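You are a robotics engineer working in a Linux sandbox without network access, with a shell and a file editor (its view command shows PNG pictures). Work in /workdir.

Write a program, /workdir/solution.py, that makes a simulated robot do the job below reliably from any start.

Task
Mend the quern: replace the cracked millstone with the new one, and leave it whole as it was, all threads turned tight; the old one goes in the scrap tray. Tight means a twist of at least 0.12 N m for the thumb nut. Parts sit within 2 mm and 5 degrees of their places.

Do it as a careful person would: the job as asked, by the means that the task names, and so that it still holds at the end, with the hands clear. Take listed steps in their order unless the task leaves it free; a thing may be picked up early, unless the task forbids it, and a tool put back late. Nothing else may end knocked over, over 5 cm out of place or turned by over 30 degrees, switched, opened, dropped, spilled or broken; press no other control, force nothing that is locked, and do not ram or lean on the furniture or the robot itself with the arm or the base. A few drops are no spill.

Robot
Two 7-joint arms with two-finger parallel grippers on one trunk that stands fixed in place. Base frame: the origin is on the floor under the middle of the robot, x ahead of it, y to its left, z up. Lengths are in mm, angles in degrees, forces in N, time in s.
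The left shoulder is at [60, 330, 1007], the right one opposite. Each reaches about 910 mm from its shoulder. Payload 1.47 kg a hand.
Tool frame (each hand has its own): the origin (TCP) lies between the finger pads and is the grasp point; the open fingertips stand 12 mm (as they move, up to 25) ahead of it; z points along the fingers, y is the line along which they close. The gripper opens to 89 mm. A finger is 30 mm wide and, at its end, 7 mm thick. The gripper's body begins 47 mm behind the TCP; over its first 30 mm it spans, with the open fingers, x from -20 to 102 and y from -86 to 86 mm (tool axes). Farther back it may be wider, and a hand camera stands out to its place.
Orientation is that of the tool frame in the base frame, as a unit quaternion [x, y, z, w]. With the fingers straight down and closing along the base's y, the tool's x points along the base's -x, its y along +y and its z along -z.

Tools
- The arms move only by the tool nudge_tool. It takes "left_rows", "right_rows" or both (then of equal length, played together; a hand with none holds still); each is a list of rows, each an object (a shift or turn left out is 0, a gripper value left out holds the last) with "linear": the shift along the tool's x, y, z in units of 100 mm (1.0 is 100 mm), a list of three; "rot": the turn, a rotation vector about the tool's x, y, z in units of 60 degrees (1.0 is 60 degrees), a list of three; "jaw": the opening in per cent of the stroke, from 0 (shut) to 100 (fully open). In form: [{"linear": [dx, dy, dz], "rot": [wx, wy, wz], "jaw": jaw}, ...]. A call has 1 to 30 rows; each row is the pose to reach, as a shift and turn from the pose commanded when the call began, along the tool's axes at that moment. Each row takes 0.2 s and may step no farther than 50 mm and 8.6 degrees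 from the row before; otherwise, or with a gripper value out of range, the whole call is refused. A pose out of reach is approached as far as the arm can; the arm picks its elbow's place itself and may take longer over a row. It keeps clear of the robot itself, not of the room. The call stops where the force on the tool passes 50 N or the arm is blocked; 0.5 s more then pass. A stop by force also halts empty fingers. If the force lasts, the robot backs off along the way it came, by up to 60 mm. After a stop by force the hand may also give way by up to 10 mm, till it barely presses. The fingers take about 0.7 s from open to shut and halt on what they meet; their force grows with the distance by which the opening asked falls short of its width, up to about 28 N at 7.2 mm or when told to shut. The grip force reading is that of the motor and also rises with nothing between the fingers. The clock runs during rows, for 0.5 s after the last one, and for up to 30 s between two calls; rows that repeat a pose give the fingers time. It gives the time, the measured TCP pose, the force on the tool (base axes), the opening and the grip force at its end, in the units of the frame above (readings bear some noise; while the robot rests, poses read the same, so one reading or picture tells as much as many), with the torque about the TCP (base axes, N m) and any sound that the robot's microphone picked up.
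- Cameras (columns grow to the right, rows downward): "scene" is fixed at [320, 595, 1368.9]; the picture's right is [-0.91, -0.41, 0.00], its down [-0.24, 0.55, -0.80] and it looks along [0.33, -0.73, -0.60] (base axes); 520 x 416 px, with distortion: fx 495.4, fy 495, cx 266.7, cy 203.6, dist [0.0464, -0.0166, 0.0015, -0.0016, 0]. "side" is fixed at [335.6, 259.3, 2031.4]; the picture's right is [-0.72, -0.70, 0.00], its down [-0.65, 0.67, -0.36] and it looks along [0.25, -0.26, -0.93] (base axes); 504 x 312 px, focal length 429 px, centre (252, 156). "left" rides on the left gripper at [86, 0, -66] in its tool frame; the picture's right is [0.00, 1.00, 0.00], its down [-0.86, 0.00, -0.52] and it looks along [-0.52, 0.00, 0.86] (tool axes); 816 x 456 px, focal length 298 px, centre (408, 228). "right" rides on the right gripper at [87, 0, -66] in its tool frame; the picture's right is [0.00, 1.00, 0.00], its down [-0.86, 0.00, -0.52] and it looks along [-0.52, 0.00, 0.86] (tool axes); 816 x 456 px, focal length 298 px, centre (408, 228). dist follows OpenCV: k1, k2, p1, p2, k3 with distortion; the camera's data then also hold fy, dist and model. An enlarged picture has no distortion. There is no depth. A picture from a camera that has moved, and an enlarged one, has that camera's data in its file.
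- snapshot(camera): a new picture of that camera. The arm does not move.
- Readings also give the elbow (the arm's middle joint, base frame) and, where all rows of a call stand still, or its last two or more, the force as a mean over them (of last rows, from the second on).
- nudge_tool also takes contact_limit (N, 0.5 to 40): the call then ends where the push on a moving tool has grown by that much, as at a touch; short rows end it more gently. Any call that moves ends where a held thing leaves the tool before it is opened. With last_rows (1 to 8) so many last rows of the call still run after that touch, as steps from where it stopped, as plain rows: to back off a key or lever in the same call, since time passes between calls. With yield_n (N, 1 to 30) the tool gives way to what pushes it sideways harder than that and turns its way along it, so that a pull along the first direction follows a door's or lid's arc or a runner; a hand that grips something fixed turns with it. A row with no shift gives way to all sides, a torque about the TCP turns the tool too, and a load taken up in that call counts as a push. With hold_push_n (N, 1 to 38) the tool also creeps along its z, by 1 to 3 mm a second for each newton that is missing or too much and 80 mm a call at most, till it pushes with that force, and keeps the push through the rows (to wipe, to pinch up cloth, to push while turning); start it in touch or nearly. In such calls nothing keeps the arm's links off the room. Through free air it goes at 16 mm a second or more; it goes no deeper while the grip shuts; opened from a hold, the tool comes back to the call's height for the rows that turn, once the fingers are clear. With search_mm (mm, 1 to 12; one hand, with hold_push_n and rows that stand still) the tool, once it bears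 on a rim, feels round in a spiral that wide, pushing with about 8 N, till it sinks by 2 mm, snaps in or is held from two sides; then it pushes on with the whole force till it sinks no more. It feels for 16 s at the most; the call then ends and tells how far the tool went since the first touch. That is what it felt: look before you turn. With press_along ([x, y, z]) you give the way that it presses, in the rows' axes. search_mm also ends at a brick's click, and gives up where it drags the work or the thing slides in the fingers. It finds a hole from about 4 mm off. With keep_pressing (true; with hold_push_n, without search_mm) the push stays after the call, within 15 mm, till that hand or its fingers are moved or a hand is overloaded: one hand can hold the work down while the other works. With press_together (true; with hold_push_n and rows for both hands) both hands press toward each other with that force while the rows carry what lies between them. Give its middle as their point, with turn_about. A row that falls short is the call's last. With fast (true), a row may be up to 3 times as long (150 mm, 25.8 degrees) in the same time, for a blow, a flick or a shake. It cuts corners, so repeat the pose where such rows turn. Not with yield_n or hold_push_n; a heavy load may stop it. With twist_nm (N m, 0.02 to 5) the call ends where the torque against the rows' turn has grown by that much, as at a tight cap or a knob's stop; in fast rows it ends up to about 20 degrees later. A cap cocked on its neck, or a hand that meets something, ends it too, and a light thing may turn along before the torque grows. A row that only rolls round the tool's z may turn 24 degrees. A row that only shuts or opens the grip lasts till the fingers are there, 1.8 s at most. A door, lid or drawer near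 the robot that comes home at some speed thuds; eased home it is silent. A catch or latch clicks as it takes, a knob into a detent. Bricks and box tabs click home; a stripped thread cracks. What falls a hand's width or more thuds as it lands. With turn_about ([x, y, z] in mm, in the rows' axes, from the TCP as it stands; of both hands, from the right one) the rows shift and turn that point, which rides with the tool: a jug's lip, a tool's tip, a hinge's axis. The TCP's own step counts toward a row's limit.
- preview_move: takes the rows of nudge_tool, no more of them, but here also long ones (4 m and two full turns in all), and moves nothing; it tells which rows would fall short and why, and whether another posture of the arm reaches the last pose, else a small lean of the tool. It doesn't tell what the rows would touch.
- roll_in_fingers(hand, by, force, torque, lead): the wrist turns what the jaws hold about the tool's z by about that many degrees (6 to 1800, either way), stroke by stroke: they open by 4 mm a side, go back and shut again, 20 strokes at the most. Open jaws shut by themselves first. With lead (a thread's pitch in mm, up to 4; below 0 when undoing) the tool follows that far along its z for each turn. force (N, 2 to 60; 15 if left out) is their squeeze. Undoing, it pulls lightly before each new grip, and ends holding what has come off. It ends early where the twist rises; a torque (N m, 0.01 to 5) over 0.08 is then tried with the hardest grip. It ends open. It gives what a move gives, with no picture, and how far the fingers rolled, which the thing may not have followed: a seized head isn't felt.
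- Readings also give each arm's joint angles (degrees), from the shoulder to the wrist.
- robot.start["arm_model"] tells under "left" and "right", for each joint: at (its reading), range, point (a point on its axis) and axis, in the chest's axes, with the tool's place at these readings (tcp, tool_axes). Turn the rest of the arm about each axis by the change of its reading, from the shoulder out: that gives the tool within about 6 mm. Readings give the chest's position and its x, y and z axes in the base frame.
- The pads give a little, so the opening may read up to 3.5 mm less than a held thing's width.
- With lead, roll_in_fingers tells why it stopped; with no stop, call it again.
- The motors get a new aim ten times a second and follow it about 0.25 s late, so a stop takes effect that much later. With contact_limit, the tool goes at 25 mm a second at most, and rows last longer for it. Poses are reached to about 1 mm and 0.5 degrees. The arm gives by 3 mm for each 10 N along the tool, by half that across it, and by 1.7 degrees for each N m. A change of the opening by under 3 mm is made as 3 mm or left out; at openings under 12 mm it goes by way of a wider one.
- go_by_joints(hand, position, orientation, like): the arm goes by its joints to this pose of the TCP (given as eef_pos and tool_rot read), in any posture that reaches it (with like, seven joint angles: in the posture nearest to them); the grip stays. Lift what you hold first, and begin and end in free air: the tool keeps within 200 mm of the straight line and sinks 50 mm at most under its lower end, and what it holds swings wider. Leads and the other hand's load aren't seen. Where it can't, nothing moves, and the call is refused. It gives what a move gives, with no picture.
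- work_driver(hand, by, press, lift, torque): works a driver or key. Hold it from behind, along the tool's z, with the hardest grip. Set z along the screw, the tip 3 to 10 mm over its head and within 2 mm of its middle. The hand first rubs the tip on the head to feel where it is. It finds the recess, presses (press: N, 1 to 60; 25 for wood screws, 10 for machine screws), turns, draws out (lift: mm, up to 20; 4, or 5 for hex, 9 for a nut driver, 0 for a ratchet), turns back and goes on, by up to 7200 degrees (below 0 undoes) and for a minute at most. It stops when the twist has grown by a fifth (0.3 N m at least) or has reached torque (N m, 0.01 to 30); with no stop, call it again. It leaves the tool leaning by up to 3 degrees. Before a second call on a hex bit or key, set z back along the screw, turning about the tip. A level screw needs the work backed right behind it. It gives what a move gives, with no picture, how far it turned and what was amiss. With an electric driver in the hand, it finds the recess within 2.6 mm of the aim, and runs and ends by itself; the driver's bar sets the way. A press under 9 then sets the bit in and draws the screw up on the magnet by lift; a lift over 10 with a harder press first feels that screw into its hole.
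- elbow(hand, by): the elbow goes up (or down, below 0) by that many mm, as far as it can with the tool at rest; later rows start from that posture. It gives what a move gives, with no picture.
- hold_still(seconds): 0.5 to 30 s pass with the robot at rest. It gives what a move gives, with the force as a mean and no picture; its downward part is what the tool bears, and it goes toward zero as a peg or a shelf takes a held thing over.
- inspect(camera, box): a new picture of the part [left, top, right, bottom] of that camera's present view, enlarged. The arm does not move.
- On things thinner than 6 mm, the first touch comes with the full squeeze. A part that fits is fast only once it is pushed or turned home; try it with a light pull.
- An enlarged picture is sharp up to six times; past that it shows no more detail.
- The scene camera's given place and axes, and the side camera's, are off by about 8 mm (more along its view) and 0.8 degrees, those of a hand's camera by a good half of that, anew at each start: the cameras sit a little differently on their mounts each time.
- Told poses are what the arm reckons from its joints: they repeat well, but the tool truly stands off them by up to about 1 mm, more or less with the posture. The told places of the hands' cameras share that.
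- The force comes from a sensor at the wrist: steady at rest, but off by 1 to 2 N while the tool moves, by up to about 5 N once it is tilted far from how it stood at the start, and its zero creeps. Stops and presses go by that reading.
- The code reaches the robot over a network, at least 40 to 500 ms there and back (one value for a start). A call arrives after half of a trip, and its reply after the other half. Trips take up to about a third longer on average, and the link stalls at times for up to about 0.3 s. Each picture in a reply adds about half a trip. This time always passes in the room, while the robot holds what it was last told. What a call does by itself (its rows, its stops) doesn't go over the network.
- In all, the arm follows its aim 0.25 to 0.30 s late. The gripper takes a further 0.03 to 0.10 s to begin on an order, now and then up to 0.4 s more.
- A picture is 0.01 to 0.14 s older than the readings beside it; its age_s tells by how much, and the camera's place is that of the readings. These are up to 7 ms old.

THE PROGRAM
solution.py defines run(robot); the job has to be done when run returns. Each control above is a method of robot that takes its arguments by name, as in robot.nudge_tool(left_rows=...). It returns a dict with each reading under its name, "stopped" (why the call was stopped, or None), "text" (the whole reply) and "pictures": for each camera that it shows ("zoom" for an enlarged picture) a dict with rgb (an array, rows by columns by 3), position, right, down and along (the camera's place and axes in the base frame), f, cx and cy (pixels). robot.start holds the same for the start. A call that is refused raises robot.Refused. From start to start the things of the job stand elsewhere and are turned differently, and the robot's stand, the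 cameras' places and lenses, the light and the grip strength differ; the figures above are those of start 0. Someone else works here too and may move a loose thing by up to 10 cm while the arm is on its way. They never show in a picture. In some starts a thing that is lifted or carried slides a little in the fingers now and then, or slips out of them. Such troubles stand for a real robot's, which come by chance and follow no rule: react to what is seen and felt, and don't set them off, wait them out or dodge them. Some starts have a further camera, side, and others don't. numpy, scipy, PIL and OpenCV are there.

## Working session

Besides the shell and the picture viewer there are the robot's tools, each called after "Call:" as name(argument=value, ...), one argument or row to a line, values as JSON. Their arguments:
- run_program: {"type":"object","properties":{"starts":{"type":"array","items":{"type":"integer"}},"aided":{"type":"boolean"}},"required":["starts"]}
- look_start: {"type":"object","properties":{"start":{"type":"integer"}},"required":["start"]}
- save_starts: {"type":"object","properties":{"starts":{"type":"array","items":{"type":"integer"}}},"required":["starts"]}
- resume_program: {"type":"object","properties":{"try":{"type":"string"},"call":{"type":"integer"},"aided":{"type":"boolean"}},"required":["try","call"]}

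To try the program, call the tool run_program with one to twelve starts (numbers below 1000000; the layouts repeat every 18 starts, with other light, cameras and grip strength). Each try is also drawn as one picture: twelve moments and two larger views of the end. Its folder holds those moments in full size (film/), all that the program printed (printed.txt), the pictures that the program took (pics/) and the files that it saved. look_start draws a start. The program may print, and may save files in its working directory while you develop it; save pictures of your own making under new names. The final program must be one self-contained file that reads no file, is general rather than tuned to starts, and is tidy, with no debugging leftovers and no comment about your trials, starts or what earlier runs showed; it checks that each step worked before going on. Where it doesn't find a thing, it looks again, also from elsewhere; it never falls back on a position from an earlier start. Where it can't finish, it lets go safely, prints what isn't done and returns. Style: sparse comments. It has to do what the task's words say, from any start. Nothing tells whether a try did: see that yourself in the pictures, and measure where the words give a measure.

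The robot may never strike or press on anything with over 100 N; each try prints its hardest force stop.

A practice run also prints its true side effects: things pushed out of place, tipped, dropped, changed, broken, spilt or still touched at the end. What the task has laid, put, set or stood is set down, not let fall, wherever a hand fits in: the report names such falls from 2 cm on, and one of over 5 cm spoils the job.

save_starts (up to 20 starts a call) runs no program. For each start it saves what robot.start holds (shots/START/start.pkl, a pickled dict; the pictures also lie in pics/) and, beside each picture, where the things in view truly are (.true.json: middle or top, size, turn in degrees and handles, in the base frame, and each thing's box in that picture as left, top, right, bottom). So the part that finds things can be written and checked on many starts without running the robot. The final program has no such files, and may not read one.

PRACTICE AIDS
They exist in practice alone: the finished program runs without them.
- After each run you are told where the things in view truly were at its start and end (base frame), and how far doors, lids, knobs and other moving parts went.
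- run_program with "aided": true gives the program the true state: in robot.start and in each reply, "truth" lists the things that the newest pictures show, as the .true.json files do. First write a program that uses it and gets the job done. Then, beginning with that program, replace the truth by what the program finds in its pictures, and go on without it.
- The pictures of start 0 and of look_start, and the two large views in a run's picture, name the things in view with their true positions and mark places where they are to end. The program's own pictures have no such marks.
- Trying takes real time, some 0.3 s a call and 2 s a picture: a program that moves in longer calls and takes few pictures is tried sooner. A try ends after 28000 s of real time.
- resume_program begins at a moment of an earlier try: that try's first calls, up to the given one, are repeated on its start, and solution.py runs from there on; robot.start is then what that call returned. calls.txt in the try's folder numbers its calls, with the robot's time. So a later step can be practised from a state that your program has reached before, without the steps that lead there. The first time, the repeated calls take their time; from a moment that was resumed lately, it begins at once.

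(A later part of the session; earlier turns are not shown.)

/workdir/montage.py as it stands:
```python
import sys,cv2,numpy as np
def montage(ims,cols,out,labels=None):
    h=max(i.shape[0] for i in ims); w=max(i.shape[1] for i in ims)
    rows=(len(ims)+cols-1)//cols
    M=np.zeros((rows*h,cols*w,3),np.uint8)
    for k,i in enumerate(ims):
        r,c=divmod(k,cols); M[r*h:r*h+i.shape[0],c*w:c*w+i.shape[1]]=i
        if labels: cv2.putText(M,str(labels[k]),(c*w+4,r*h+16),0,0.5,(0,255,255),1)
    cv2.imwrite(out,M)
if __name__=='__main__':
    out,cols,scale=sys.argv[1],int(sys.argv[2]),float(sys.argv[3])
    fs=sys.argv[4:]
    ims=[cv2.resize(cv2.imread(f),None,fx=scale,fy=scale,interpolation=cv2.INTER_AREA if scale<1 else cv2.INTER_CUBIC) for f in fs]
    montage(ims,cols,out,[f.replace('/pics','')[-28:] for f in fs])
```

View /workdir/v/a.png

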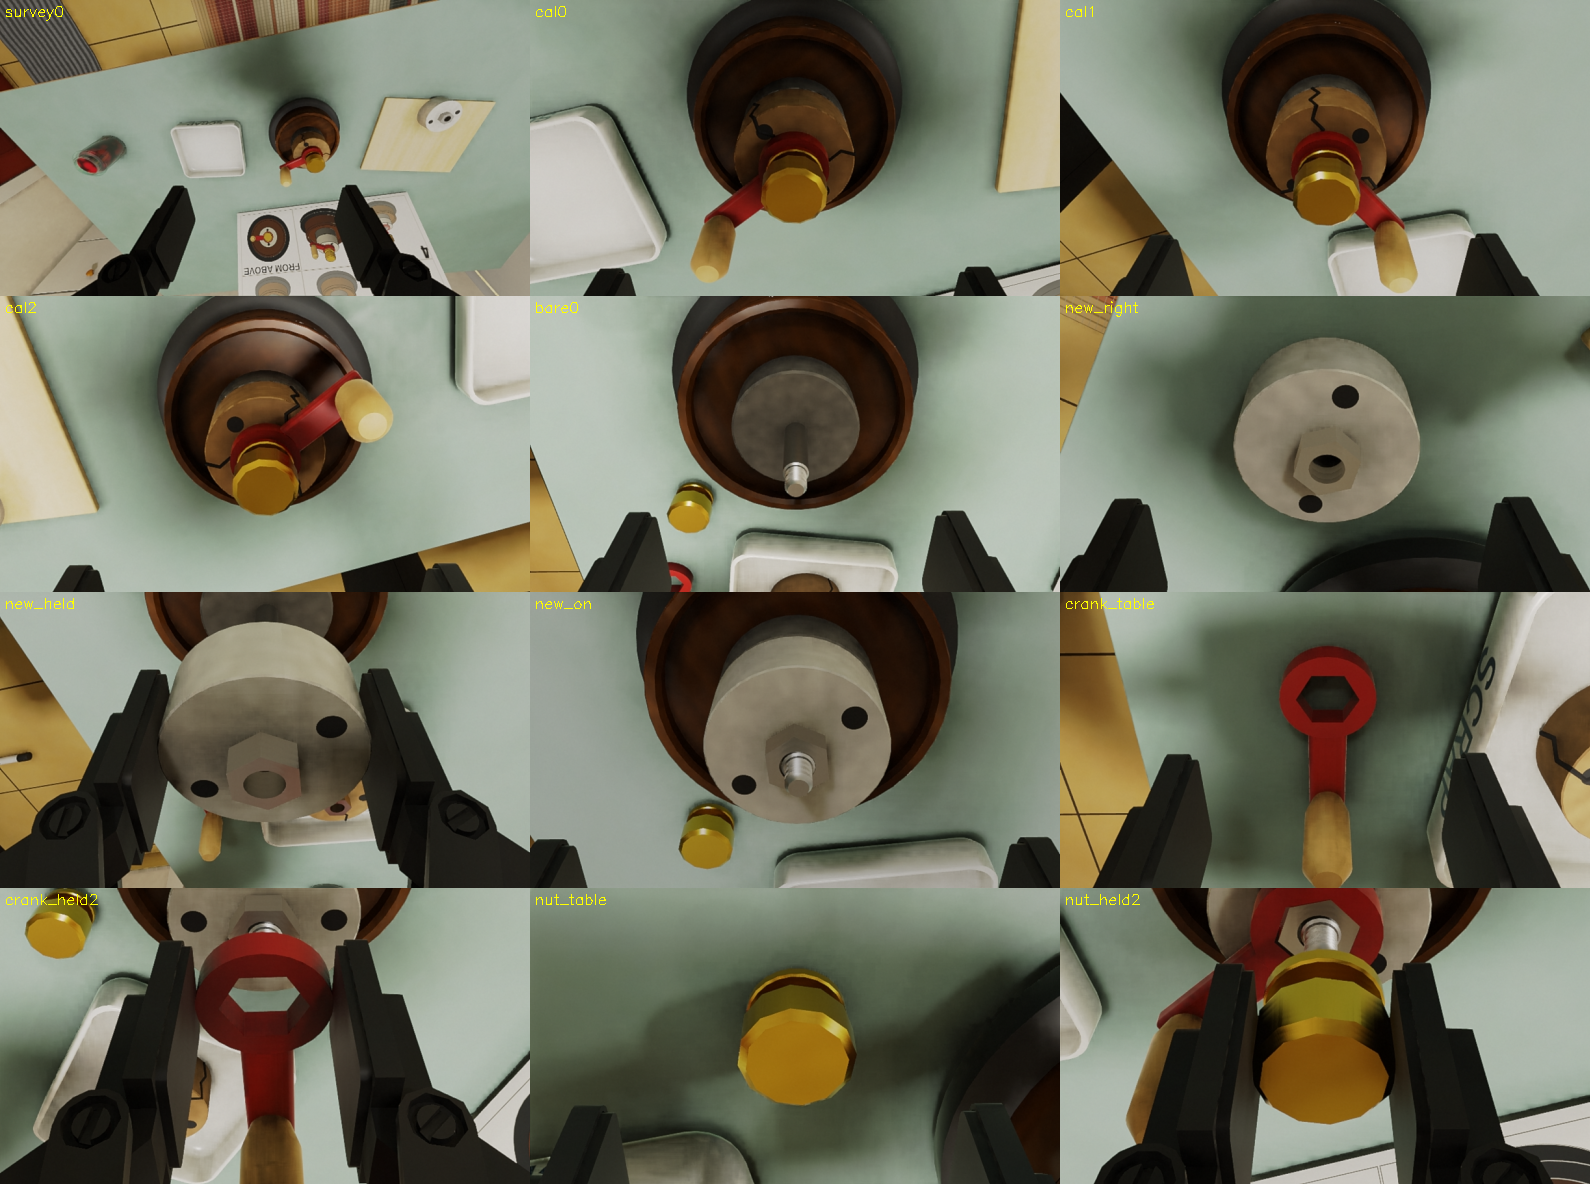

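```bash
mkdir -p /workdir/src; cd /workdir; cat > src/a_geom.py <<'E'
"""Mend the quern: swap its cracked millstone for the new one.

Things are placed by fitting edge models to the hand cameras' pictures. The right hand does
the fine work; the left one passes it what lies beyond its reach. Units: mm, degrees, N.
"""
import cv2
import numpy as np
from scipy import ndimage
from scipy.spatial.transform import Rotation

cv2.setNumThreads(1)
UP = np.array([0.0, 0.0, 1.0])


class Failed(Exception):
    """The job can't go on."""


class Slipped(Exception):
    """The held part has left the fingers."""


# ---------------------------------------------------------------- poses (4 x 4 matrices)

def shift(x=0.0, y=0.0, z=0.0):
    pose = np.eye(4)
    pose[:3, 3] = x, y, z
    return pose


def turn(x=0.0, y=0.0, z=0.0):
    pose = np.eye(4)
    pose[:3, :3] = cv2.Rodrigues(np.radians([x, y, z]))[0]
    return pose


def inverse(pose):
    return np.linalg.inv(pose)


def apply(pose, points):
    return np.asarray(points) @ pose[:3, :3].T + pose[:3, 3]


def unit(vectors):
    return vectors / np.maximum(np.linalg.norm(vectors, axis=-1, keepdims=True), 1e-9)


def wrap(angle, period=360.0):
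    return (angle + period / 2) % period - period / 2


def yaw_of(pose):
    return np.degrees(np.arctan2(-pose[0, 1], pose[1, 1]))


def tilt_of(pose):
    return np.degrees(np.arccos(np.clip(pose[2, 2], -1, 1)))


def apart(a, b):
    return np.linalg.norm(a[:2, 3] - b[:2, 3])


def standing(x, y, z, yaw=0.0):
    return shift(x, y, z) @ turn(z=yaw)


def pointing_down(x, y, z, yaw, pitch=0.0):
    """Tool pose; a positive pitch lifts the camera's side and steepens its view."""
    return standing(x, y, z, yaw) @ turn(y=pitch) @ turn(y=180)


E
cat > src/b_shapes.py <<'E'
# ---------------------------------------------------------------- shapes

def polygon(sides, start=0.0):
    angles = np.radians(start + np.arange(sides) * 360 / sides)
    return np.stack([np.cos(angles), np.sin(angles)], 1)


def rectangle(half_x, half_y):
    return np.array([[1, 1], [-1, 1], [-1, -1], [1, -1]]) * [half_x, half_y]


def rounded(half_x, half_y, radius):
    arc = polygon(16)[:5] * radius + [half_x - radius, half_y - radius]
    return np.vstack([arc, arc[::-1] * [-1, 1], -arc, arc[::-1] * [1, -1]])


def rings(outline, profile, centre):
    return np.array([np.c_[outline * scale + centre, np.full(len(outline), z)] for scale, z in profile])


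class Shape:
    """Convex solids and flat marks, with sample points along their edges."""

    def __init__(self, spacing=1.5):
        self.spacing = spacing
        self.solids, self.corners = [], []
        self.edges = np.zeros((0, 4, 3))    # point, direction and the normals of both faces
        self.sharp = np.zeros(0, bool)

    def add_edges(self, starts, ends, normals_a, normals_b, sharp):
        length = np.linalg.norm(ends - starts, axis=1).max()
        count = max(1, round(length / self.spacing))
        for share in (np.arange(count) + 0.5) / count:
            rows = np.broadcast_arrays(starts + share * (ends - starts), unit(ends - starts), normals_a, normals_b)
            self.edges = np.vstack([self.edges, np.stack(rows, 1)])
            self.sharp = np.r_[self.sharp, np.full(len(starts), sharp)]

    def solid(self, outline, profile, centre=(0, 0)):
        """The outline, scaled along a profile of (scale, z) from the bottom up."""
        ring = rings(outline, profile, centre)
        after = np.roll(ring, -1, 1)
        sides = unit(np.cross(after[:-1] - ring[:-1], ring[1:] - ring[:-1]))
        faces = [-UP, *sides, UP]
        for k in range(len(ring)):
            self.add_edges(ring[k], after[k], faces[k], faces[k + 1], True)
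        for k, side in enumerate(sides):
            self.add_edges(ring[k], ring[k + 1], side, np.roll(side, 1, 0), len(outline) <= 6)
        normals = np.vstack([-UP, UP, *sides])
        anchors = np.vstack([ring[0, 0], ring[-1, 0], *ring[:-1]])
        self.solids.append((normals, (normals * anchors).sum(1)))
        self.corners.append(ring.reshape(-1, 3))
        return self

    def mark(self, outline, scale, z, centre=(0, 0), facing=1):
        ring = rings(outline, [(scale, z)], centre)[0]
        self.add_edges(ring, np.roll(ring, -1, 0), facing * UP, facing * UP, True)
        return self

    def hides(self, points, eye):
        hidden = np.zeros(len(points), bool)
        for normals, offsets in self.solids:
            room = offsets - 0.2 - points @ normals.T
            rate = (eye - points) @ normals.T + 1e-9
            enter = np.where(rate < 0, room / rate, 0).max(1)
            leave = np.where(rate > 0, room / rate, 1).min(1)
            hidden |= enter < leave
        return hidden

    def seen_edges(self, eye):
        sight = unit(eye - self.edges[:, 0])
        front_a = (self.edges[:, 2] * sight).sum(1) > 0
        front_b = (self.edges[:, 3] * sight).sum(1) > 0
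        index = np.flatnonzero((front_a != front_b) | (self.sharp & front_a))
        return index[~self.hides(self.edges[index, 0], eye)]

    def depth(self, points):
        """About how far the points lie inside (below 0: outside)."""
        return np.max([(offsets - points @ normals.T).min(1) for normals, offsets in self.solids], 0)


ROUND, SMALL, HEX = polygon(40), polygon(20), polygon(6, 30)


E
cat > src/d_fit.py <<'E'
# ---------------------------------------------------------------- pictures and model fitting

class View:
    """A hand camera's picture, with the hand's pose and opening at the time."""

    def __init__(self, picture, tool, opening, mount):
        self.rgb = np.ascontiguousarray(picture["rgb"])
        self.told = np.eye(4)
        self.told[:3] = np.array([picture[k] for k in ("right", "down", "along", "position")]).T
        self.f, self.centre = picture["f"], np.array([picture["cx"], picture["cy"]]) - 0.5
        self.tool, self.mount = tool, mount
        self.fingers = (finger_shape(opening), tool)
        self.image = cv2.GaussianBlur(np.log(self.rgb.astype(np.float32) + 25), (0, 0), 1.0)

    @property
    def camera(self):
        return self.told @ shift(*self.mount[:3]) @ turn(*self.mount[3:])

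    def project(self, points, pose=np.eye(4)):
        local = apply(inverse(self.camera) @ pose, points)
        return self.centre + self.f * local[..., :2] / np.maximum(local[..., 2:], 1.0)

    def ray(self, pixels):
        flat = (np.asarray(pixels) - self.centre) / self.f
        return unit(np.concatenate([flat, np.ones_like(flat[..., :1])], -1)) @ self.camera[:3, :3].T

    def inside(self, pixels, margin=3):
        return ((pixels > margin) & (pixels < np.array(self.rgb.shape[1::-1]) - 1 - margin)).all(-1)

    def hidden(self, points, others=()):
        hidden = ~self.inside(self.project(points))
        for shape, pose in [self.fingers, *others]:
            back = inverse(pose)
            hidden |= shape.hides(apply(back, points), apply(back, self.camera[:3, 3]))
        return hidden

    def outline(self, shape, pose, others=()):
        """The model's edge points that this view shows, and their normals in the picture."""
        edges = shape.edges[shape.seen_edges(apply(inverse(pose), self.camera[:3, 3]))]
        edges = edges[~self.hidden(apply(pose, edges[:, 0]), others)]
        points = edges[:, 0]
        along = unit(self.project(points + 0.1 * edges[:, 1], pose) - self.project(points, pose))
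        return points, along[:, ::-1] * [1, -1]

    def pixels_per_mm(self, pose):
        return self.f / np.linalg.norm(pose[:3, 3] - self.camera[:3, 3])


def sample(image, pixels):
    grid = np.asarray(pixels, np.float32).reshape(-1, np.shape(pixels)[-2], 2)
    values = cv2.remap(image, grid, None, cv2.INTER_LINEAR, borderMode=cv2.BORDER_REPLICATE)
    return values.reshape(np.shape(pixels)[:-1] + image.shape[2:])


def nearest_edges(view, pixels, normals, reach):
    """Offset along each normal to the likeliest edge, and how clear that edge is (0 to 1)."""
    reach = max(reach, 2.5)
    steps = np.arange(-np.ceil(reach) - 2, np.ceil(reach) + 3)
    line = pixels[:, None] + steps[:, None] * normals[:, None]
    along = (normals[:, ::-1] * [1, -1])[:, None] * 1.5
    profile = sum(sample(view.image, line + k * along) for k in (-1, 0, 1)) / 3
    strength = np.linalg.norm(profile[:, 2:] - profile[:, :-2], axis=2)
    before, here, after = strength[:, :-2], strength[:, 1:-1], strength[:, 2:]
    clear = here ** 2 / (here ** 2 + 0.09 ** 2) * ((here >= before) & (here >= after))
    best = np.argmax(clear * here ** 0.25 * np.exp(-(steps[2:-2] / reach) ** 2 * 1.5), 1)
    rows = np.arange(len(best))
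    a, b, c = before[rows, best], here[rows, best], after[rows, best]
    return steps[2:-2][best] + np.clip((a - c) / (2 * (a - 2 * b + c) - 1e-9), -0.5, 0.5), clear[rows, best]


def match(views, shape, pose, others=(), slack=0.4):
    """Share of the model's edges that the pictures confirm."""
    good = []
    for view in views:
        points, normals = view.outline(shape, pose, others)
        if len(points) > 10:
            width = max(slack * view.pixels_per_mm(pose), 1.0)
            offset, clear = nearest_edges(view, view.project(points, pose), normals, 2 * width)
            good.append(clear * np.exp(-(offset / width) ** 2 / 2))
    return float(np.concatenate(good).mean()) if good else 0.0


def fit(views, shape, place, spread, others=(), reaches=(3, 2, 1.4, 1, 0.7)):
    """Finds the x for which the shape at place(x) lies on the pictures' edges.

    spread is how far each element of x may be off 0; reaches are the search widths in mm.
    """
    spread = np.asarray(spread, float)
    x = np.zeros(len(spread))
    for reach in reaches:
        pose, found = place(x), []
        for view in views:
            points, normals = view.outline(shape, pose, others)
            if len(points) > 10:
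                scale, pixels = view.pixels_per_mm(pose), view.project(points, pose)
                offset, clear = nearest_edges(view, pixels, normals, reach * scale)
                found.append((view, points, normals / scale, pixels + offset[:, None] * normals, clear))
        if not found:
            break

        def misses(y):
            at = place(y)
            return np.concatenate([((v.project(p, at) - q) * n).sum(1) for v, p, n, q, _ in found])

        start, miss = x.copy(), misses(x)
        slopes = np.stack([(misses(x + 0.05 * step) - miss) / 0.05 for step in np.eye(len(x))], 1)
        clear = np.concatenate([entry[4] for entry in found])
        for width in np.array([1, 0.6, 0.4, 0.3, 0.3]) * reach:
            weights = clear / (1 + ((miss + slopes @ (x - start)) / width) ** 2) ** 2
            normal = slopes.T @ (slopes * weights[:, None]) + np.diag(spread ** -2)
            x = start - np.linalg.solve(normal, slopes.T @ (weights * miss) + start / spread ** 2)
    return place(x)


E
cat > src/c_parts.py <<'E'
def fingertip(opening):
    """How far the fingertips stand ahead of the TCP."""
    return np.sqrt(55 ** 2 - (opening / 2 - 8.9) ** 2) - 30


def finger_shape(opening):
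    shape, tip = Shape(spacing=50), fingertip(opening)
    for side in (-1, 1):
        shape.solid(rectangle(16.5, 4.5), [(1, tip - 40), (1, tip + 1)], (0, side * (opening / 2 + 3.5)))
        shape.solid(rectangle(16.5, 7.5), [(1, tip - 70), (1, tip - 18)], (0, side * (opening / 2 + 7)))
        shape.solid(rectangle(20, 18), [(1, tip - 90), (1, tip - 44)], (0, side * (opening / 2 + 18)))
    return shape


E
cat > dev.py <<'E'
import pickle,glob,json,time,sys
def load(*parts):
    g={}
    for f in sorted(glob.glob('/workdir/src/*.py')):
        if not parts or f.split('/')[-1][0] in parts: exec(compile(open(f).read(),f,'exec'),g)
    return g
globals().update({k:v for k,v in load().items() if not k.startswith('__')})
from montage import montage
def pview(path,mount):
    d=pickle.load(open(path,'rb')); T=np.eye(4); T[:3,:3]=Rotation.from_quat(d['q']).as_matrix(); T[:3,3]=d['p']
    v=View(d['pic'],T,d['w'],mount); v.truth=d.get('truth'); v.w=d['w']; return v
def jview(path,mount,w=88.7):
    p=json.load(open(path+'.json')); p['rgb']=cv2.imread(path+'.png')[:,:,::-1]
    cam=np.eye(4); cam[:3]=np.array([p[k] for k in ("right","down","along","position")]).T
    rel=np.eye(4); rel[:3]=np.array([[0,1,0],[-.8552,0,-.5182],[-.5182,0,.8552],[86,0,-66]]).T
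    return View(p,cam@inverse(rel),w,mount)
def draw(view,items,others=(),scale=1,im=None):
    im=cv2.resize(view.rgb[:,:,::-1],None,fx=scale,fy=scale,interpolation=cv2.INTER_CUBIC) if im is None else im
    for shape,pose in items:
        pts,n=view.outline(shape,pose,others)
        for u in view.project(pts,pose): cv2.circle(im,tuple(np.round(((u+.5)*scale-.5)*16).astype(int)),14,(255,255,0),-1,cv2.LINE_AA,4)
    return im
def ps(T): return '(%.1f %.1f %.1f yaw %.1f tilt %.1f)'%(*T[:3,3],yaw_of(T),tilt_of(T))
E
cat > t_dims.py <<'E'
from dev import *
D=dict(fr=68,fz=6,fr2=56,fz2=14,br=54,bz=44,rr=55,rz=50,ri=51,sr=29,sz=66,pr=5,pz=99,tr=4,tz=111,
 st_r=29,st_h=24,bo_r=10.4,bo_h=32,bore=5.3,dot=21,dot_r=4,
 hub_r=17,hub_h=8,hole=10.7,arm_w=7,arm_h=6,arm_l=55,hx=47,h_r0=6,h_r=8.5,h_z1=14,h_z2=39,h_r2=5.5,h_z3=43,
 n_r0=13,n_z0=3,n_r1=12,n_z1=4,n_neck=10,n_z2=11,n_r=14,n_z3=22,n_r2=12,n_z4=24)
def base(D,s,z=0):
    return (s.solid(ROUND,[(D['fr'],0),(D['fr'],D['fz']),(D['fr2'],D['fz2'])]).solid(ROUND,[(D['br'],D['fz2']),(D['br'],D['bz'])]).solid(ROUND,[(D['rr'],D['bz']),(D['rr'],D['rz'])]).mark(ROUND,D['ri'],D['rz'])
     .solid(ROUND,[(D['sr'],45),(D['sr'],D['sz'])]).solid(SMALL,[(D['pr'],D['sz']),(D['pr'],D['pz'])]).solid(SMALL,[(D['tr'],D['pz']),(D['tr'],D['tz']-1),(D['tr']-1,D['tz'])]))
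def stone(D,s,z=0):
    s.solid(ROUND,[(D['st_r'],z),(D['st_r'],z+D['st_h'])]).solid(HEX,[(D['bo_r'],z+D['st_h']),(D['bo_r'],z+D['bo_h'])]).mark(SMALL,D['bore'],z+D['bo_h'])
    for k in(-1,1): s.mark(SMALL,D['dot_r'],z+D['st_h'],(0,k*D['dot']))
    return s
def crank(D,s,z=0):
    return (s.solid(ROUND,[(D['hub_r'],z),(D['hub_r'],z+D['hub_h'])]).mark(HEX,D['hole'],z+D['hub_h']).solid(rectangle((D['arm_l']-14)/2,D['arm_w']),[(1,z),(1,z+D['arm_h'])],((D['arm_l']+14)/2,0))
     .solid(SMALL,[(D['h_r0'],z+D['arm_h']),(D['h_r'],z+D['h_z1']),(D['h_r'],z+D['h_z2']),(D['h_r2'],z+D['h_z3'])],(D['hx'],0)))
def nut(D,s,z=0):
    return (s.solid(SMALL,[(D['n_r0'],z),(D['n_r0'],z+D['n_z0']),(D['n_r1'],z+D['n_z1'])]).solid(SMALL,[(D['n_neck'],z+D['n_z1']),(D['n_neck'],z+D['n_z2'])])
      .solid(polygon(12),[(D['n_r'],z+D['n_z2']),(D['n_r'],z+D['n_z3']),(D['n_r2'],z+D['n_z4'])]))
def whole(D): return nut(D,crank(D,stone(D,base(D,Shape()),66),90),99)
if __name__=='__main__':
    m=np.zeros(6); ims=[]
    for n in('011_right','012_zoom'):
        v=jview('runs/002_start0/pics/'+n,m); ims.append(v)
    vs=[jview('runs/002_start0/pics/'+n,m) for n in ('009_zoom','012_zoom','011_right')]
    W=whole(D)
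    T=fit(vs[1:],W,lambda x:standing(602+x[0],-42+x[1],740+x[2],-123+x[3]),[9,9,9,9],reaches=(4,3,2,2,1,1))
    print(ps(T))
    a=draw(vs[1],[(W,T)]); b=draw(vs[2],[(W,T)],scale=2)[50:506,400:1216]
    v=jview('runs/004_start0/pics/087_zoom',m); c=draw(v,[(base(D,Shape()),T)])
    montage([a,b,c],2,'v/a.png')
E
python3 t_dims.py
```

```text
(600.6 -42.4 739.3 yaw -123.2 tilt 0.0)
```

View /workdir/v/a.png

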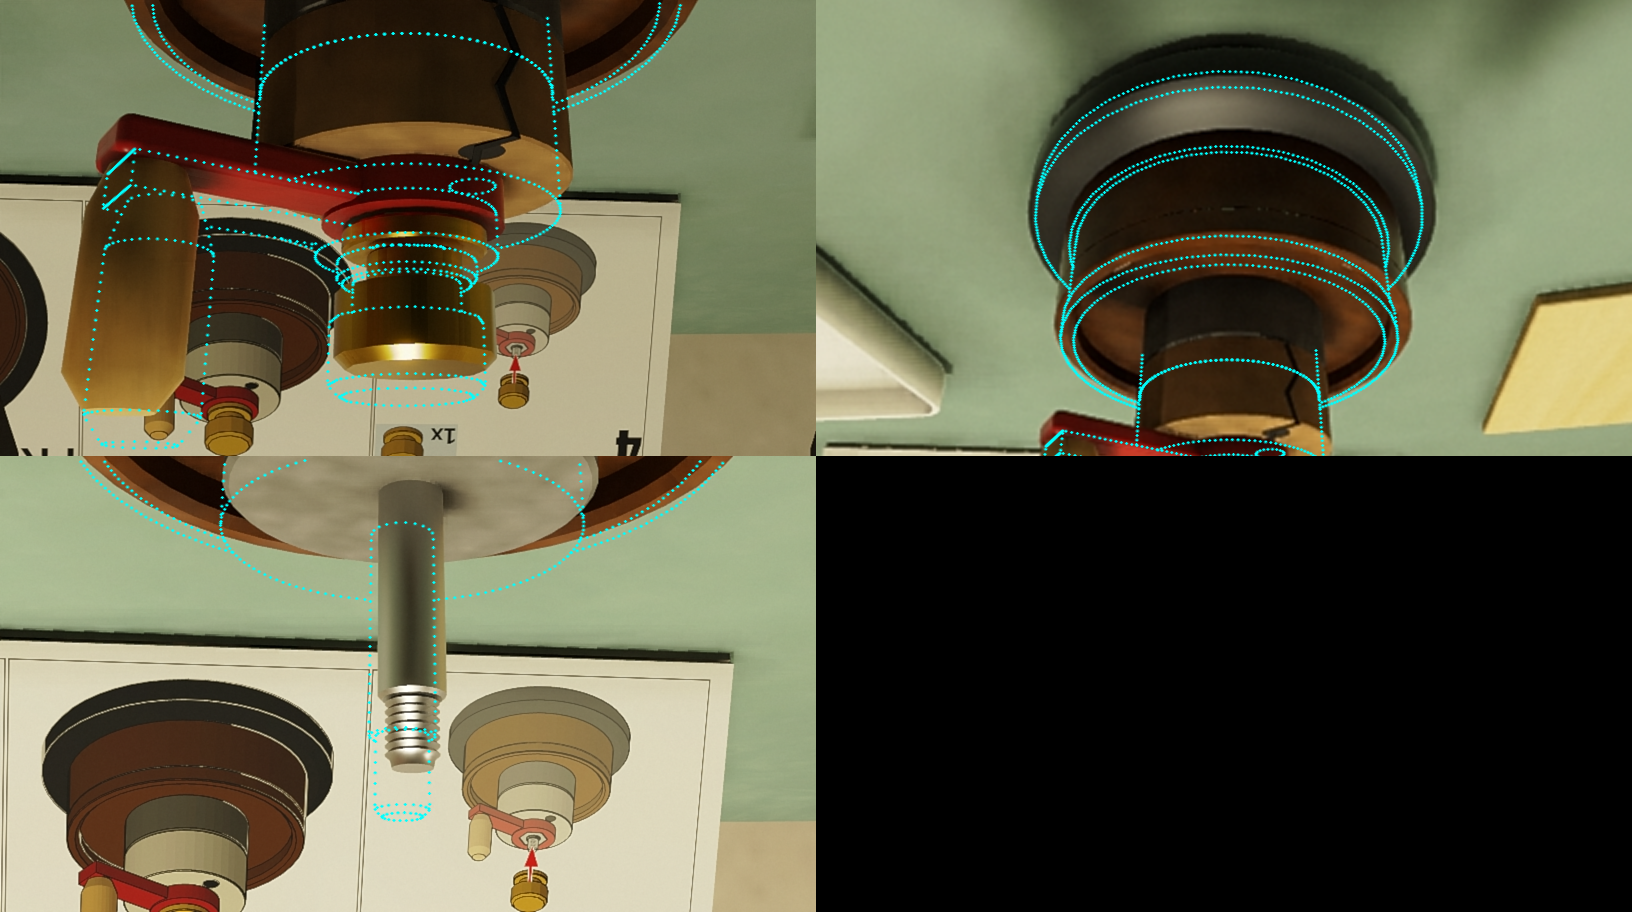

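```bash
cd /workdir; cat >> src/d_fit.py <<'E'
def edge_field(view, blur):
    """Edge directions as doubled-angle vectors, spread over blur pixels."""
    gx = cv2.Sobel(view.image, cv2.CV_32F, 1, 0, scale=0.25)
    gy = cv2.Sobel(view.image, cv2.CV_32F, 0, 1, scale=0.25)
    xx, yy, xy = (gx * gx).sum(2), (gy * gy).sum(2), (gx * gy).sum(2)
    field = np.dstack([xx - yy, 2 * xy]) / (xx + yy + 0.1 ** 2)[..., None]
    return cv2.GaussianBlur(field, (0, 0), max(blur, 0.6))


def grid(radius, step):
    line = np.arange(-round(radius / step), round(radius / step) + 1) * step
    points = np.array([(x, y, 0) for x in line for y in line], float)
    return points[np.linalg.norm(points, axis=1) <= radius + step / 2]


def scan(views, shape, poses, offsets, blur, others=(), keep=1):
    """The best of the poses, each moved by the best of the offsets."""
    scores = np.zeros((len(poses), len(offsets)))
    for view in views:
        field = edge_field(view, blur * view.pixels_per_mm(poses[0]))
        for score, pose in zip(scores, poses):
            points, normals = view.outline(shape, pose, others)
            thin = slice(None, None, len(points) // 250 + 1)
            points, (nx, ny) = apply(pose, points[thin]), normals[thin].T
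            if len(points) > 10:
                pixels = view.project(points + offsets[:, None])
                seen = (sample(field, pixels) * np.c_[nx * nx - ny * ny, 2 * nx * ny]).sum(2)
                score += (seen * view.inside(pixels)).sum(1) / (len(points) + 20)
    return [shift(*offsets[scores[k].argmax()]) @ poses[k] for k in np.argsort(-scores.max(1))[:keep]]


def fit_standing(views, shape, pose, others=(), lift=0.01, reaches=(3, 2, 1.4, 1, 0.7)):
    """Refines the place and yaw of a thing that keeps its lean."""
    return fit(views, shape, lambda x: shift(*(pose[:3, 3] + x[:3])) @ turn(z=x[3]) @ shift(*-pose[:3, 3]) @ pose,
               [5, 5, lift, 5], others, reaches)


def calibrate(views, shape, pose):
    """Finds how the camera sits on its mount, from views of one thing at a known height."""
    mount = views[0].mount
    corners = np.vstack(shape.corners)[::15]
    seen = []
    for view in views:
        own = scan([view], shape, [pose], grid(22, 1.5), 1.2)[0]
        seen.append(view.project(corners, fit_standing([view], shape, own, lift=6)))

    def place(x):
        mount[:] = x[3:]
        return shift(x[0], x[1]) @ pose @ turn(z=x[2])

    def misses(x):
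        at = place(x)
        return np.concatenate([(v.project(corners, at) - s).ravel() / v.pixels_per_mm(at) for v, s in zip(views, seen)])

    spread = np.array([20, 20, 10, 5, 5, 5, 0.6, 0.6, 0.6])
    first = least_squares(lambda x: np.r_[misses(x), x / spread], np.zeros(9), loss="soft_l1", f_scale=0.5).x
    return fit(views, shape, lambda x: place(first + x), spread, reaches=(2, 1.4, 1, 0.7, 0.7))


E
sed -i 's/^from scipy import ndimage/from scipy import ndimage\nfrom scipy.optimize import least_squares/' src/a_geom.py
cat > t_dims2.py <<'E'
from t_dims import *
def fitdims(D,obs,free,iters=(2,1.5,1,0.7,0.5)):
    # obs: (view, builder, pose, others)
    for reach in iters:
        F=[]
        for v,b,T,oth in obs:
            S=b(D); idx=S.seen_edges(apply(inverse(T),v.camera[:3,3])); idx=idx[~v.hidden(apply(T,S.edges[idx,0]),oth)]
            P=S.edges[idx,0]; px=v.project(P,T); al=unit(v.project(P+.1*S.edges[idx,1],T)-px); n=al[:,::-1]*[1,-1]
            sc=v.pixels_per_mm(T); off,cl=nearest_edges(v,px,n,reach*sc); F.append((idx,n/sc,px+off[:,None]*n,cl,len(S.edges)))
        def mis(D2):
            c={}; out=[]
            for (v,b,T,oth),(idx,n,q,cl,N) in zip(obs,F):
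                if b not in c: c[b]=b(D2)
                if len(c[b].edges)!=N: return None
                out.append(((v.project(c[b].edges[idx,0],T)-q)*n).sum(1))
            return np.concatenate(out)
        m=mis(D); J=[]
        for k in free:
            for e in(1e-3,-1e-3):
                r=mis({**D,k:D[k]+e})
                if r is not None: break
            J.append((r-m)/e if r is not None else m*0)
        J=np.array(J).T; cl=np.concatenate([f[3] for f in F]); x=np.zeros(len(free))
        for w in np.array([1,.6,.4,.3])*reach:
            W=cl/(1+((m+J@x)/w)**2)**2; x=-np.linalg.solve(J.T@(J*W[:,None])+np.eye(len(x))*1.0,J.T@(W*m))
        D={**D,**{k:D[k]+d for k,d in zip(free,x)}}
    return D
if __name__=='__main__':
    W=whole(D)
    m0=np.zeros(6); vs=[jview('runs/004_start0/pics/'+n,m0,w) for n,w in (('052_zoom',52.8),('054_zoom',52.8))]
    for s,q,yaw in((1,(573,54),-69),(2,(685,-100),-68)):
        m=np.zeros(6); vs=[pview(f'runs/006_start{s}/cal{k}.pkl',m) for k in range(4)]
        t=time.time(); T=calibrate(vs,W,standing(q[0]+4,q[1]-5,740,yaw+2)); print(ps(T),m.round(2),match(vs,W,T),time.time()-t)
    montage([draw(v,[(W,T)]) for v in vs],2,'v/a.png')
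    m=np.zeros(6); vs=[jview('runs/002_start0/pics/'+n,m) for n in ('009_zoom','012_zoom','011_right')]+[jview('runs/003_start0/pics/005_zoom',m,44.4)]
    T=calibrate(vs,W,standing(602,-42,740,-123)); print(ps(T),m.round(2),match(vs,W,T))
    a=draw(vs[1],[(W,T)]); b=draw(vs[2],[(W,T)],scale=2)[50:506,400:1216]
    v=jview('runs/004_start0/pics/087_zoom',m); c=draw(v,[(base(D,Shape()),T)])
    montage([a,b,c,draw(vs[3],[(W,T)])],2,'v/b.png')
E
python3 t_dims2.py
```

```text
(573.4 54.3 740.0 yaw -68.8 tilt 0.0) [ 0.57  0.07 -0.77  0.61 -0.04  0.04] 0.4092991379094225 1.240675449371338
(684.9 -99.2 740.0 yaw -66.8 tilt 0.0) [ 2.13 -4.14  4.43  0.01 -0.13 -0.28] 0.4277482961502188 1.224698781967163
(602.7 -41.3 740.0 yaw -122.4 tilt 0.0) [-1.2   5.71  7.48 -0.69  0.29 -0.26] 0.48030153333367587
```

View /workdir/v/b.png

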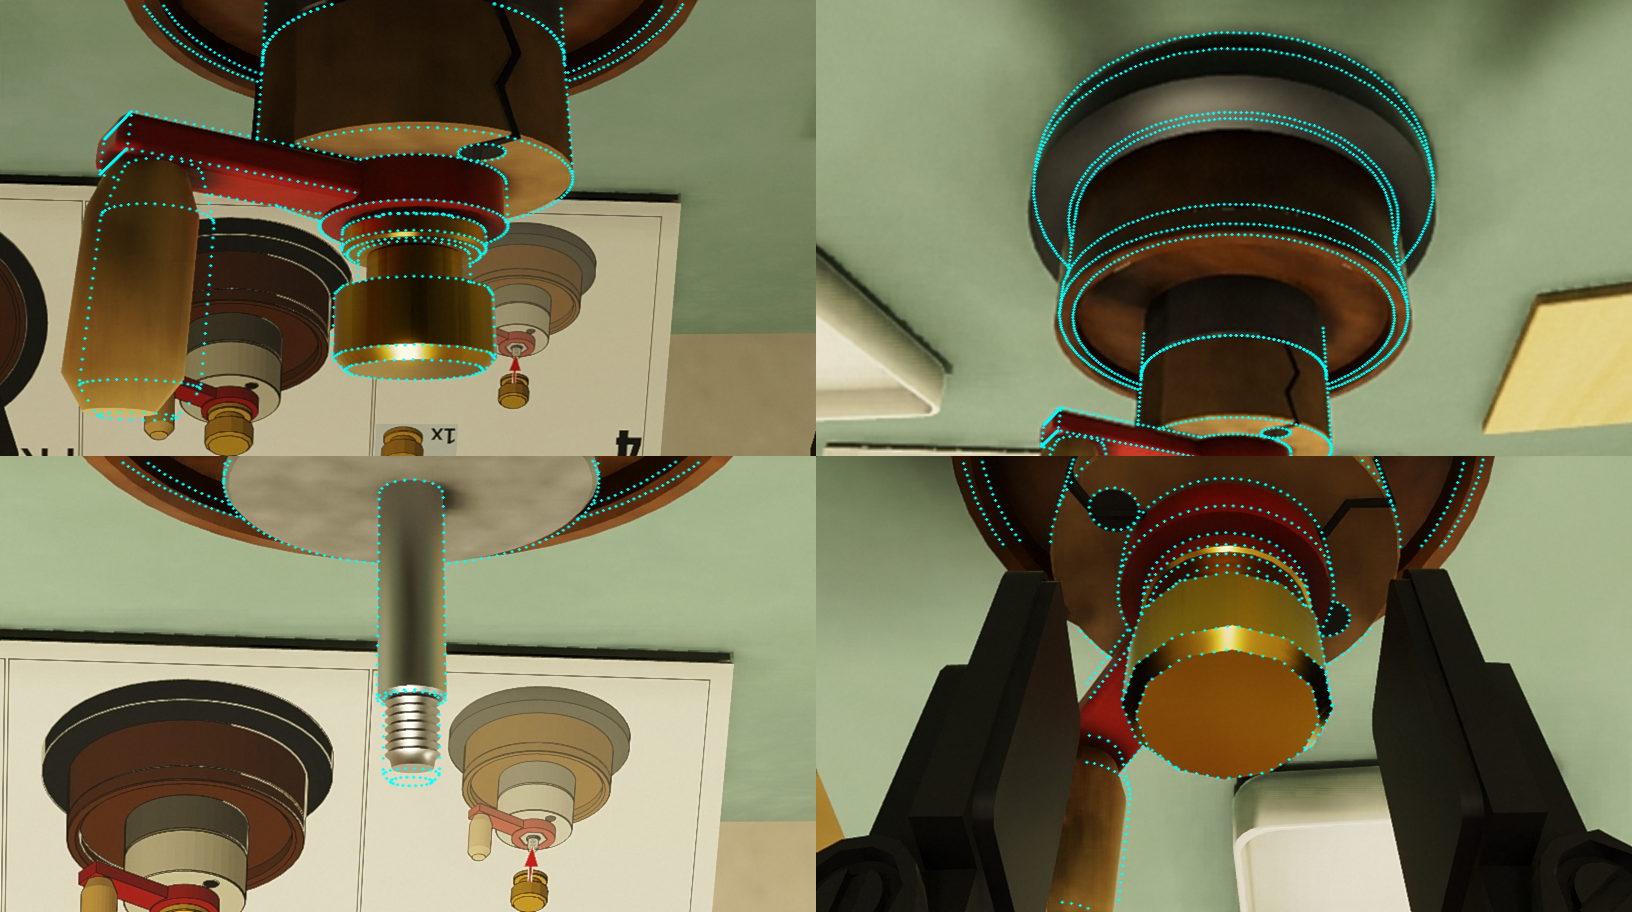

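```bash
cd /workdir; cat > t_dims3.py <<'E'
from t_dims2 import *
D.update(fz=12,fr2=55,fz2=19,br=55,bz=52,rr=56,rz=58,ri=51,tz=109,hx=49,st_h=23.5,dot=20.5,arm_l=55)
bs=lambda D:base(D,Shape()); st=lambda D:stone(D,Shape()); cr=lambda D:crank(D,Shape()); nu=lambda D:nut(D,Shape())
for it in range(4):
    W=whole(D); obs=[]; M={}
    for s,q,yaw in((1,(573,54),-69),(2,(685,-100),-68),(0,(602,-42),-123)):
        m=np.zeros(6)
        if s: vs=[pview(f'runs/006_start{s}/cal{k}.pkl',m) for k in range(4)]
        else: vs=[jview('runs/002_start0/pics/'+n,m) for n in ('009_zoom','012_zoom','011_right')]+[jview('runs/003_start0/pics/005_zoom',m,44.4)]
        T=calibrate(vs,W,standing(q[0],q[1],740,yaw)); print(s,ps(T),m.round(2),round(match(vs,W,T),3)); M[s]=m
        obs+=[(v,whole,T,()) for v in vs]
        if s: b=[pview(f'runs/006_start{s}/bare{k}.pkl',m) for k in range(2)]
        else: b=[jview('runs/004_start0/pics/087_zoom',m),jview('runs/004_start0/pics/085_zoom',m)]; v0=vs; T0=T
        B=bs(D); Tb=fit_standing(b,B,T); obs+=[(v,bs,Tb,()) for v in b]
        if s==0: b0=b;Tb0=Tb
        if s==1:
            for tag,bld,n,P in(('new_right',st,'stone',standing(478,139,740,-165)),('crank_table',cr,'crank',standing(473.5,-115.5,740,-91)),('nut_table',nu,'nut',standing(502,-35,740,-134))):
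                v=pview(f'runs/006_start1/{tag}.pkl',m); S=bld(D); P=fit_standing([v],S,P); obs.append((v,bld,P,()))
                if it==3: print(tag,ps(P),match([v],S,P))
    D=fitdims(D,obs,[k for k in D if k not in('n_z4','sz','pz','st_r','hub_r','n_r','fr')])
print({k:round(float(v),2) for k,v in D.items()}); pickle.dump((D,M),open('dims.pkl','wb'))
W=whole(D)
a=draw(v0[1],[(W,T0)]); b=draw(v0[2],[(W,T0)],scale=2)[50:506,400:1216]
montage([a,b]+[draw(obs[k][0],[(obs[k][1](D),obs[k][2])]) for k in (2,4,6,7)],2,'v/b.png')
E
python3 t_dims3.py | tail -7
```

```text
1 (573.4 54.2 740.0 yaw -69.1 tilt 0.0) [-0.15 -0.35 -7.15 -0.13  0.14 -0.02] 0.689
new_right (478.6 139.9 740.0 yaw -164.4 tilt 0.0) 0.6961792180082196
crank_table (473.8 -115.1 740.0 yaw -90.3 tilt 0.0) 0.5940879022243025
nut_table (502.1 -34.5 740.0 yaw -133.8 tilt 0.0) 0.8493222890882616
2 (684.9 -99.1 740.0 yaw -67.9 tilt 0.0) [ 1.98 -4.51  4.44 -0.14 -0.08 -0.5 ] 0.653
0 (602.8 -41.2 740.0 yaw -122.1 tilt 0.0) [-1.13  5.42  7.62 -0.8   0.3  -0.15] 0.647
{'fr': 68.0, 'fz': 15.79, 'fr2': 55.58, 'fz2': 19.81, 'br': 55.64, 'bz': 52.8, 'rr': 55.42, 'rz': 54.78, 'ri': 51.76, 'sr': 28.94, 'sz': 66.0, 'pr': 4.99, 'pz': 99.0, 'tr': 4.01, 'tz': 109.19, 'st_r': 29.0, 'st_h': 24.03, 'bo_r': 10.42, 'bo_h': 31.84, 'bore': 5.41, 'dot': 20.97, 'dot_r': 3.89, 'hub_r': 17.0, 'hub_h': 7.83, 'hole': 10.77, 'arm_w': 6.21, 'arm_h': 7.05, 'arm_l': 55.62, 'hx': 49.46, 'h_r0': 6.28, 'h_r': 8.47, 'h_z1': 12.67, 'h_z2': 37.32, 'h_r2': 5.37, 'h_z3': 42.45, 'n_r0': 12.89, 'n_z0': 3.14, 'n_r1': 12.31, 'n_z1': 4.03, 'n_neck': 10.07, 'n_z2': 10.97, 'n_r': 14.0, 'n_z3': 21.88, 'n_r2': 12.04, 'n_z4': 24.0}
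```

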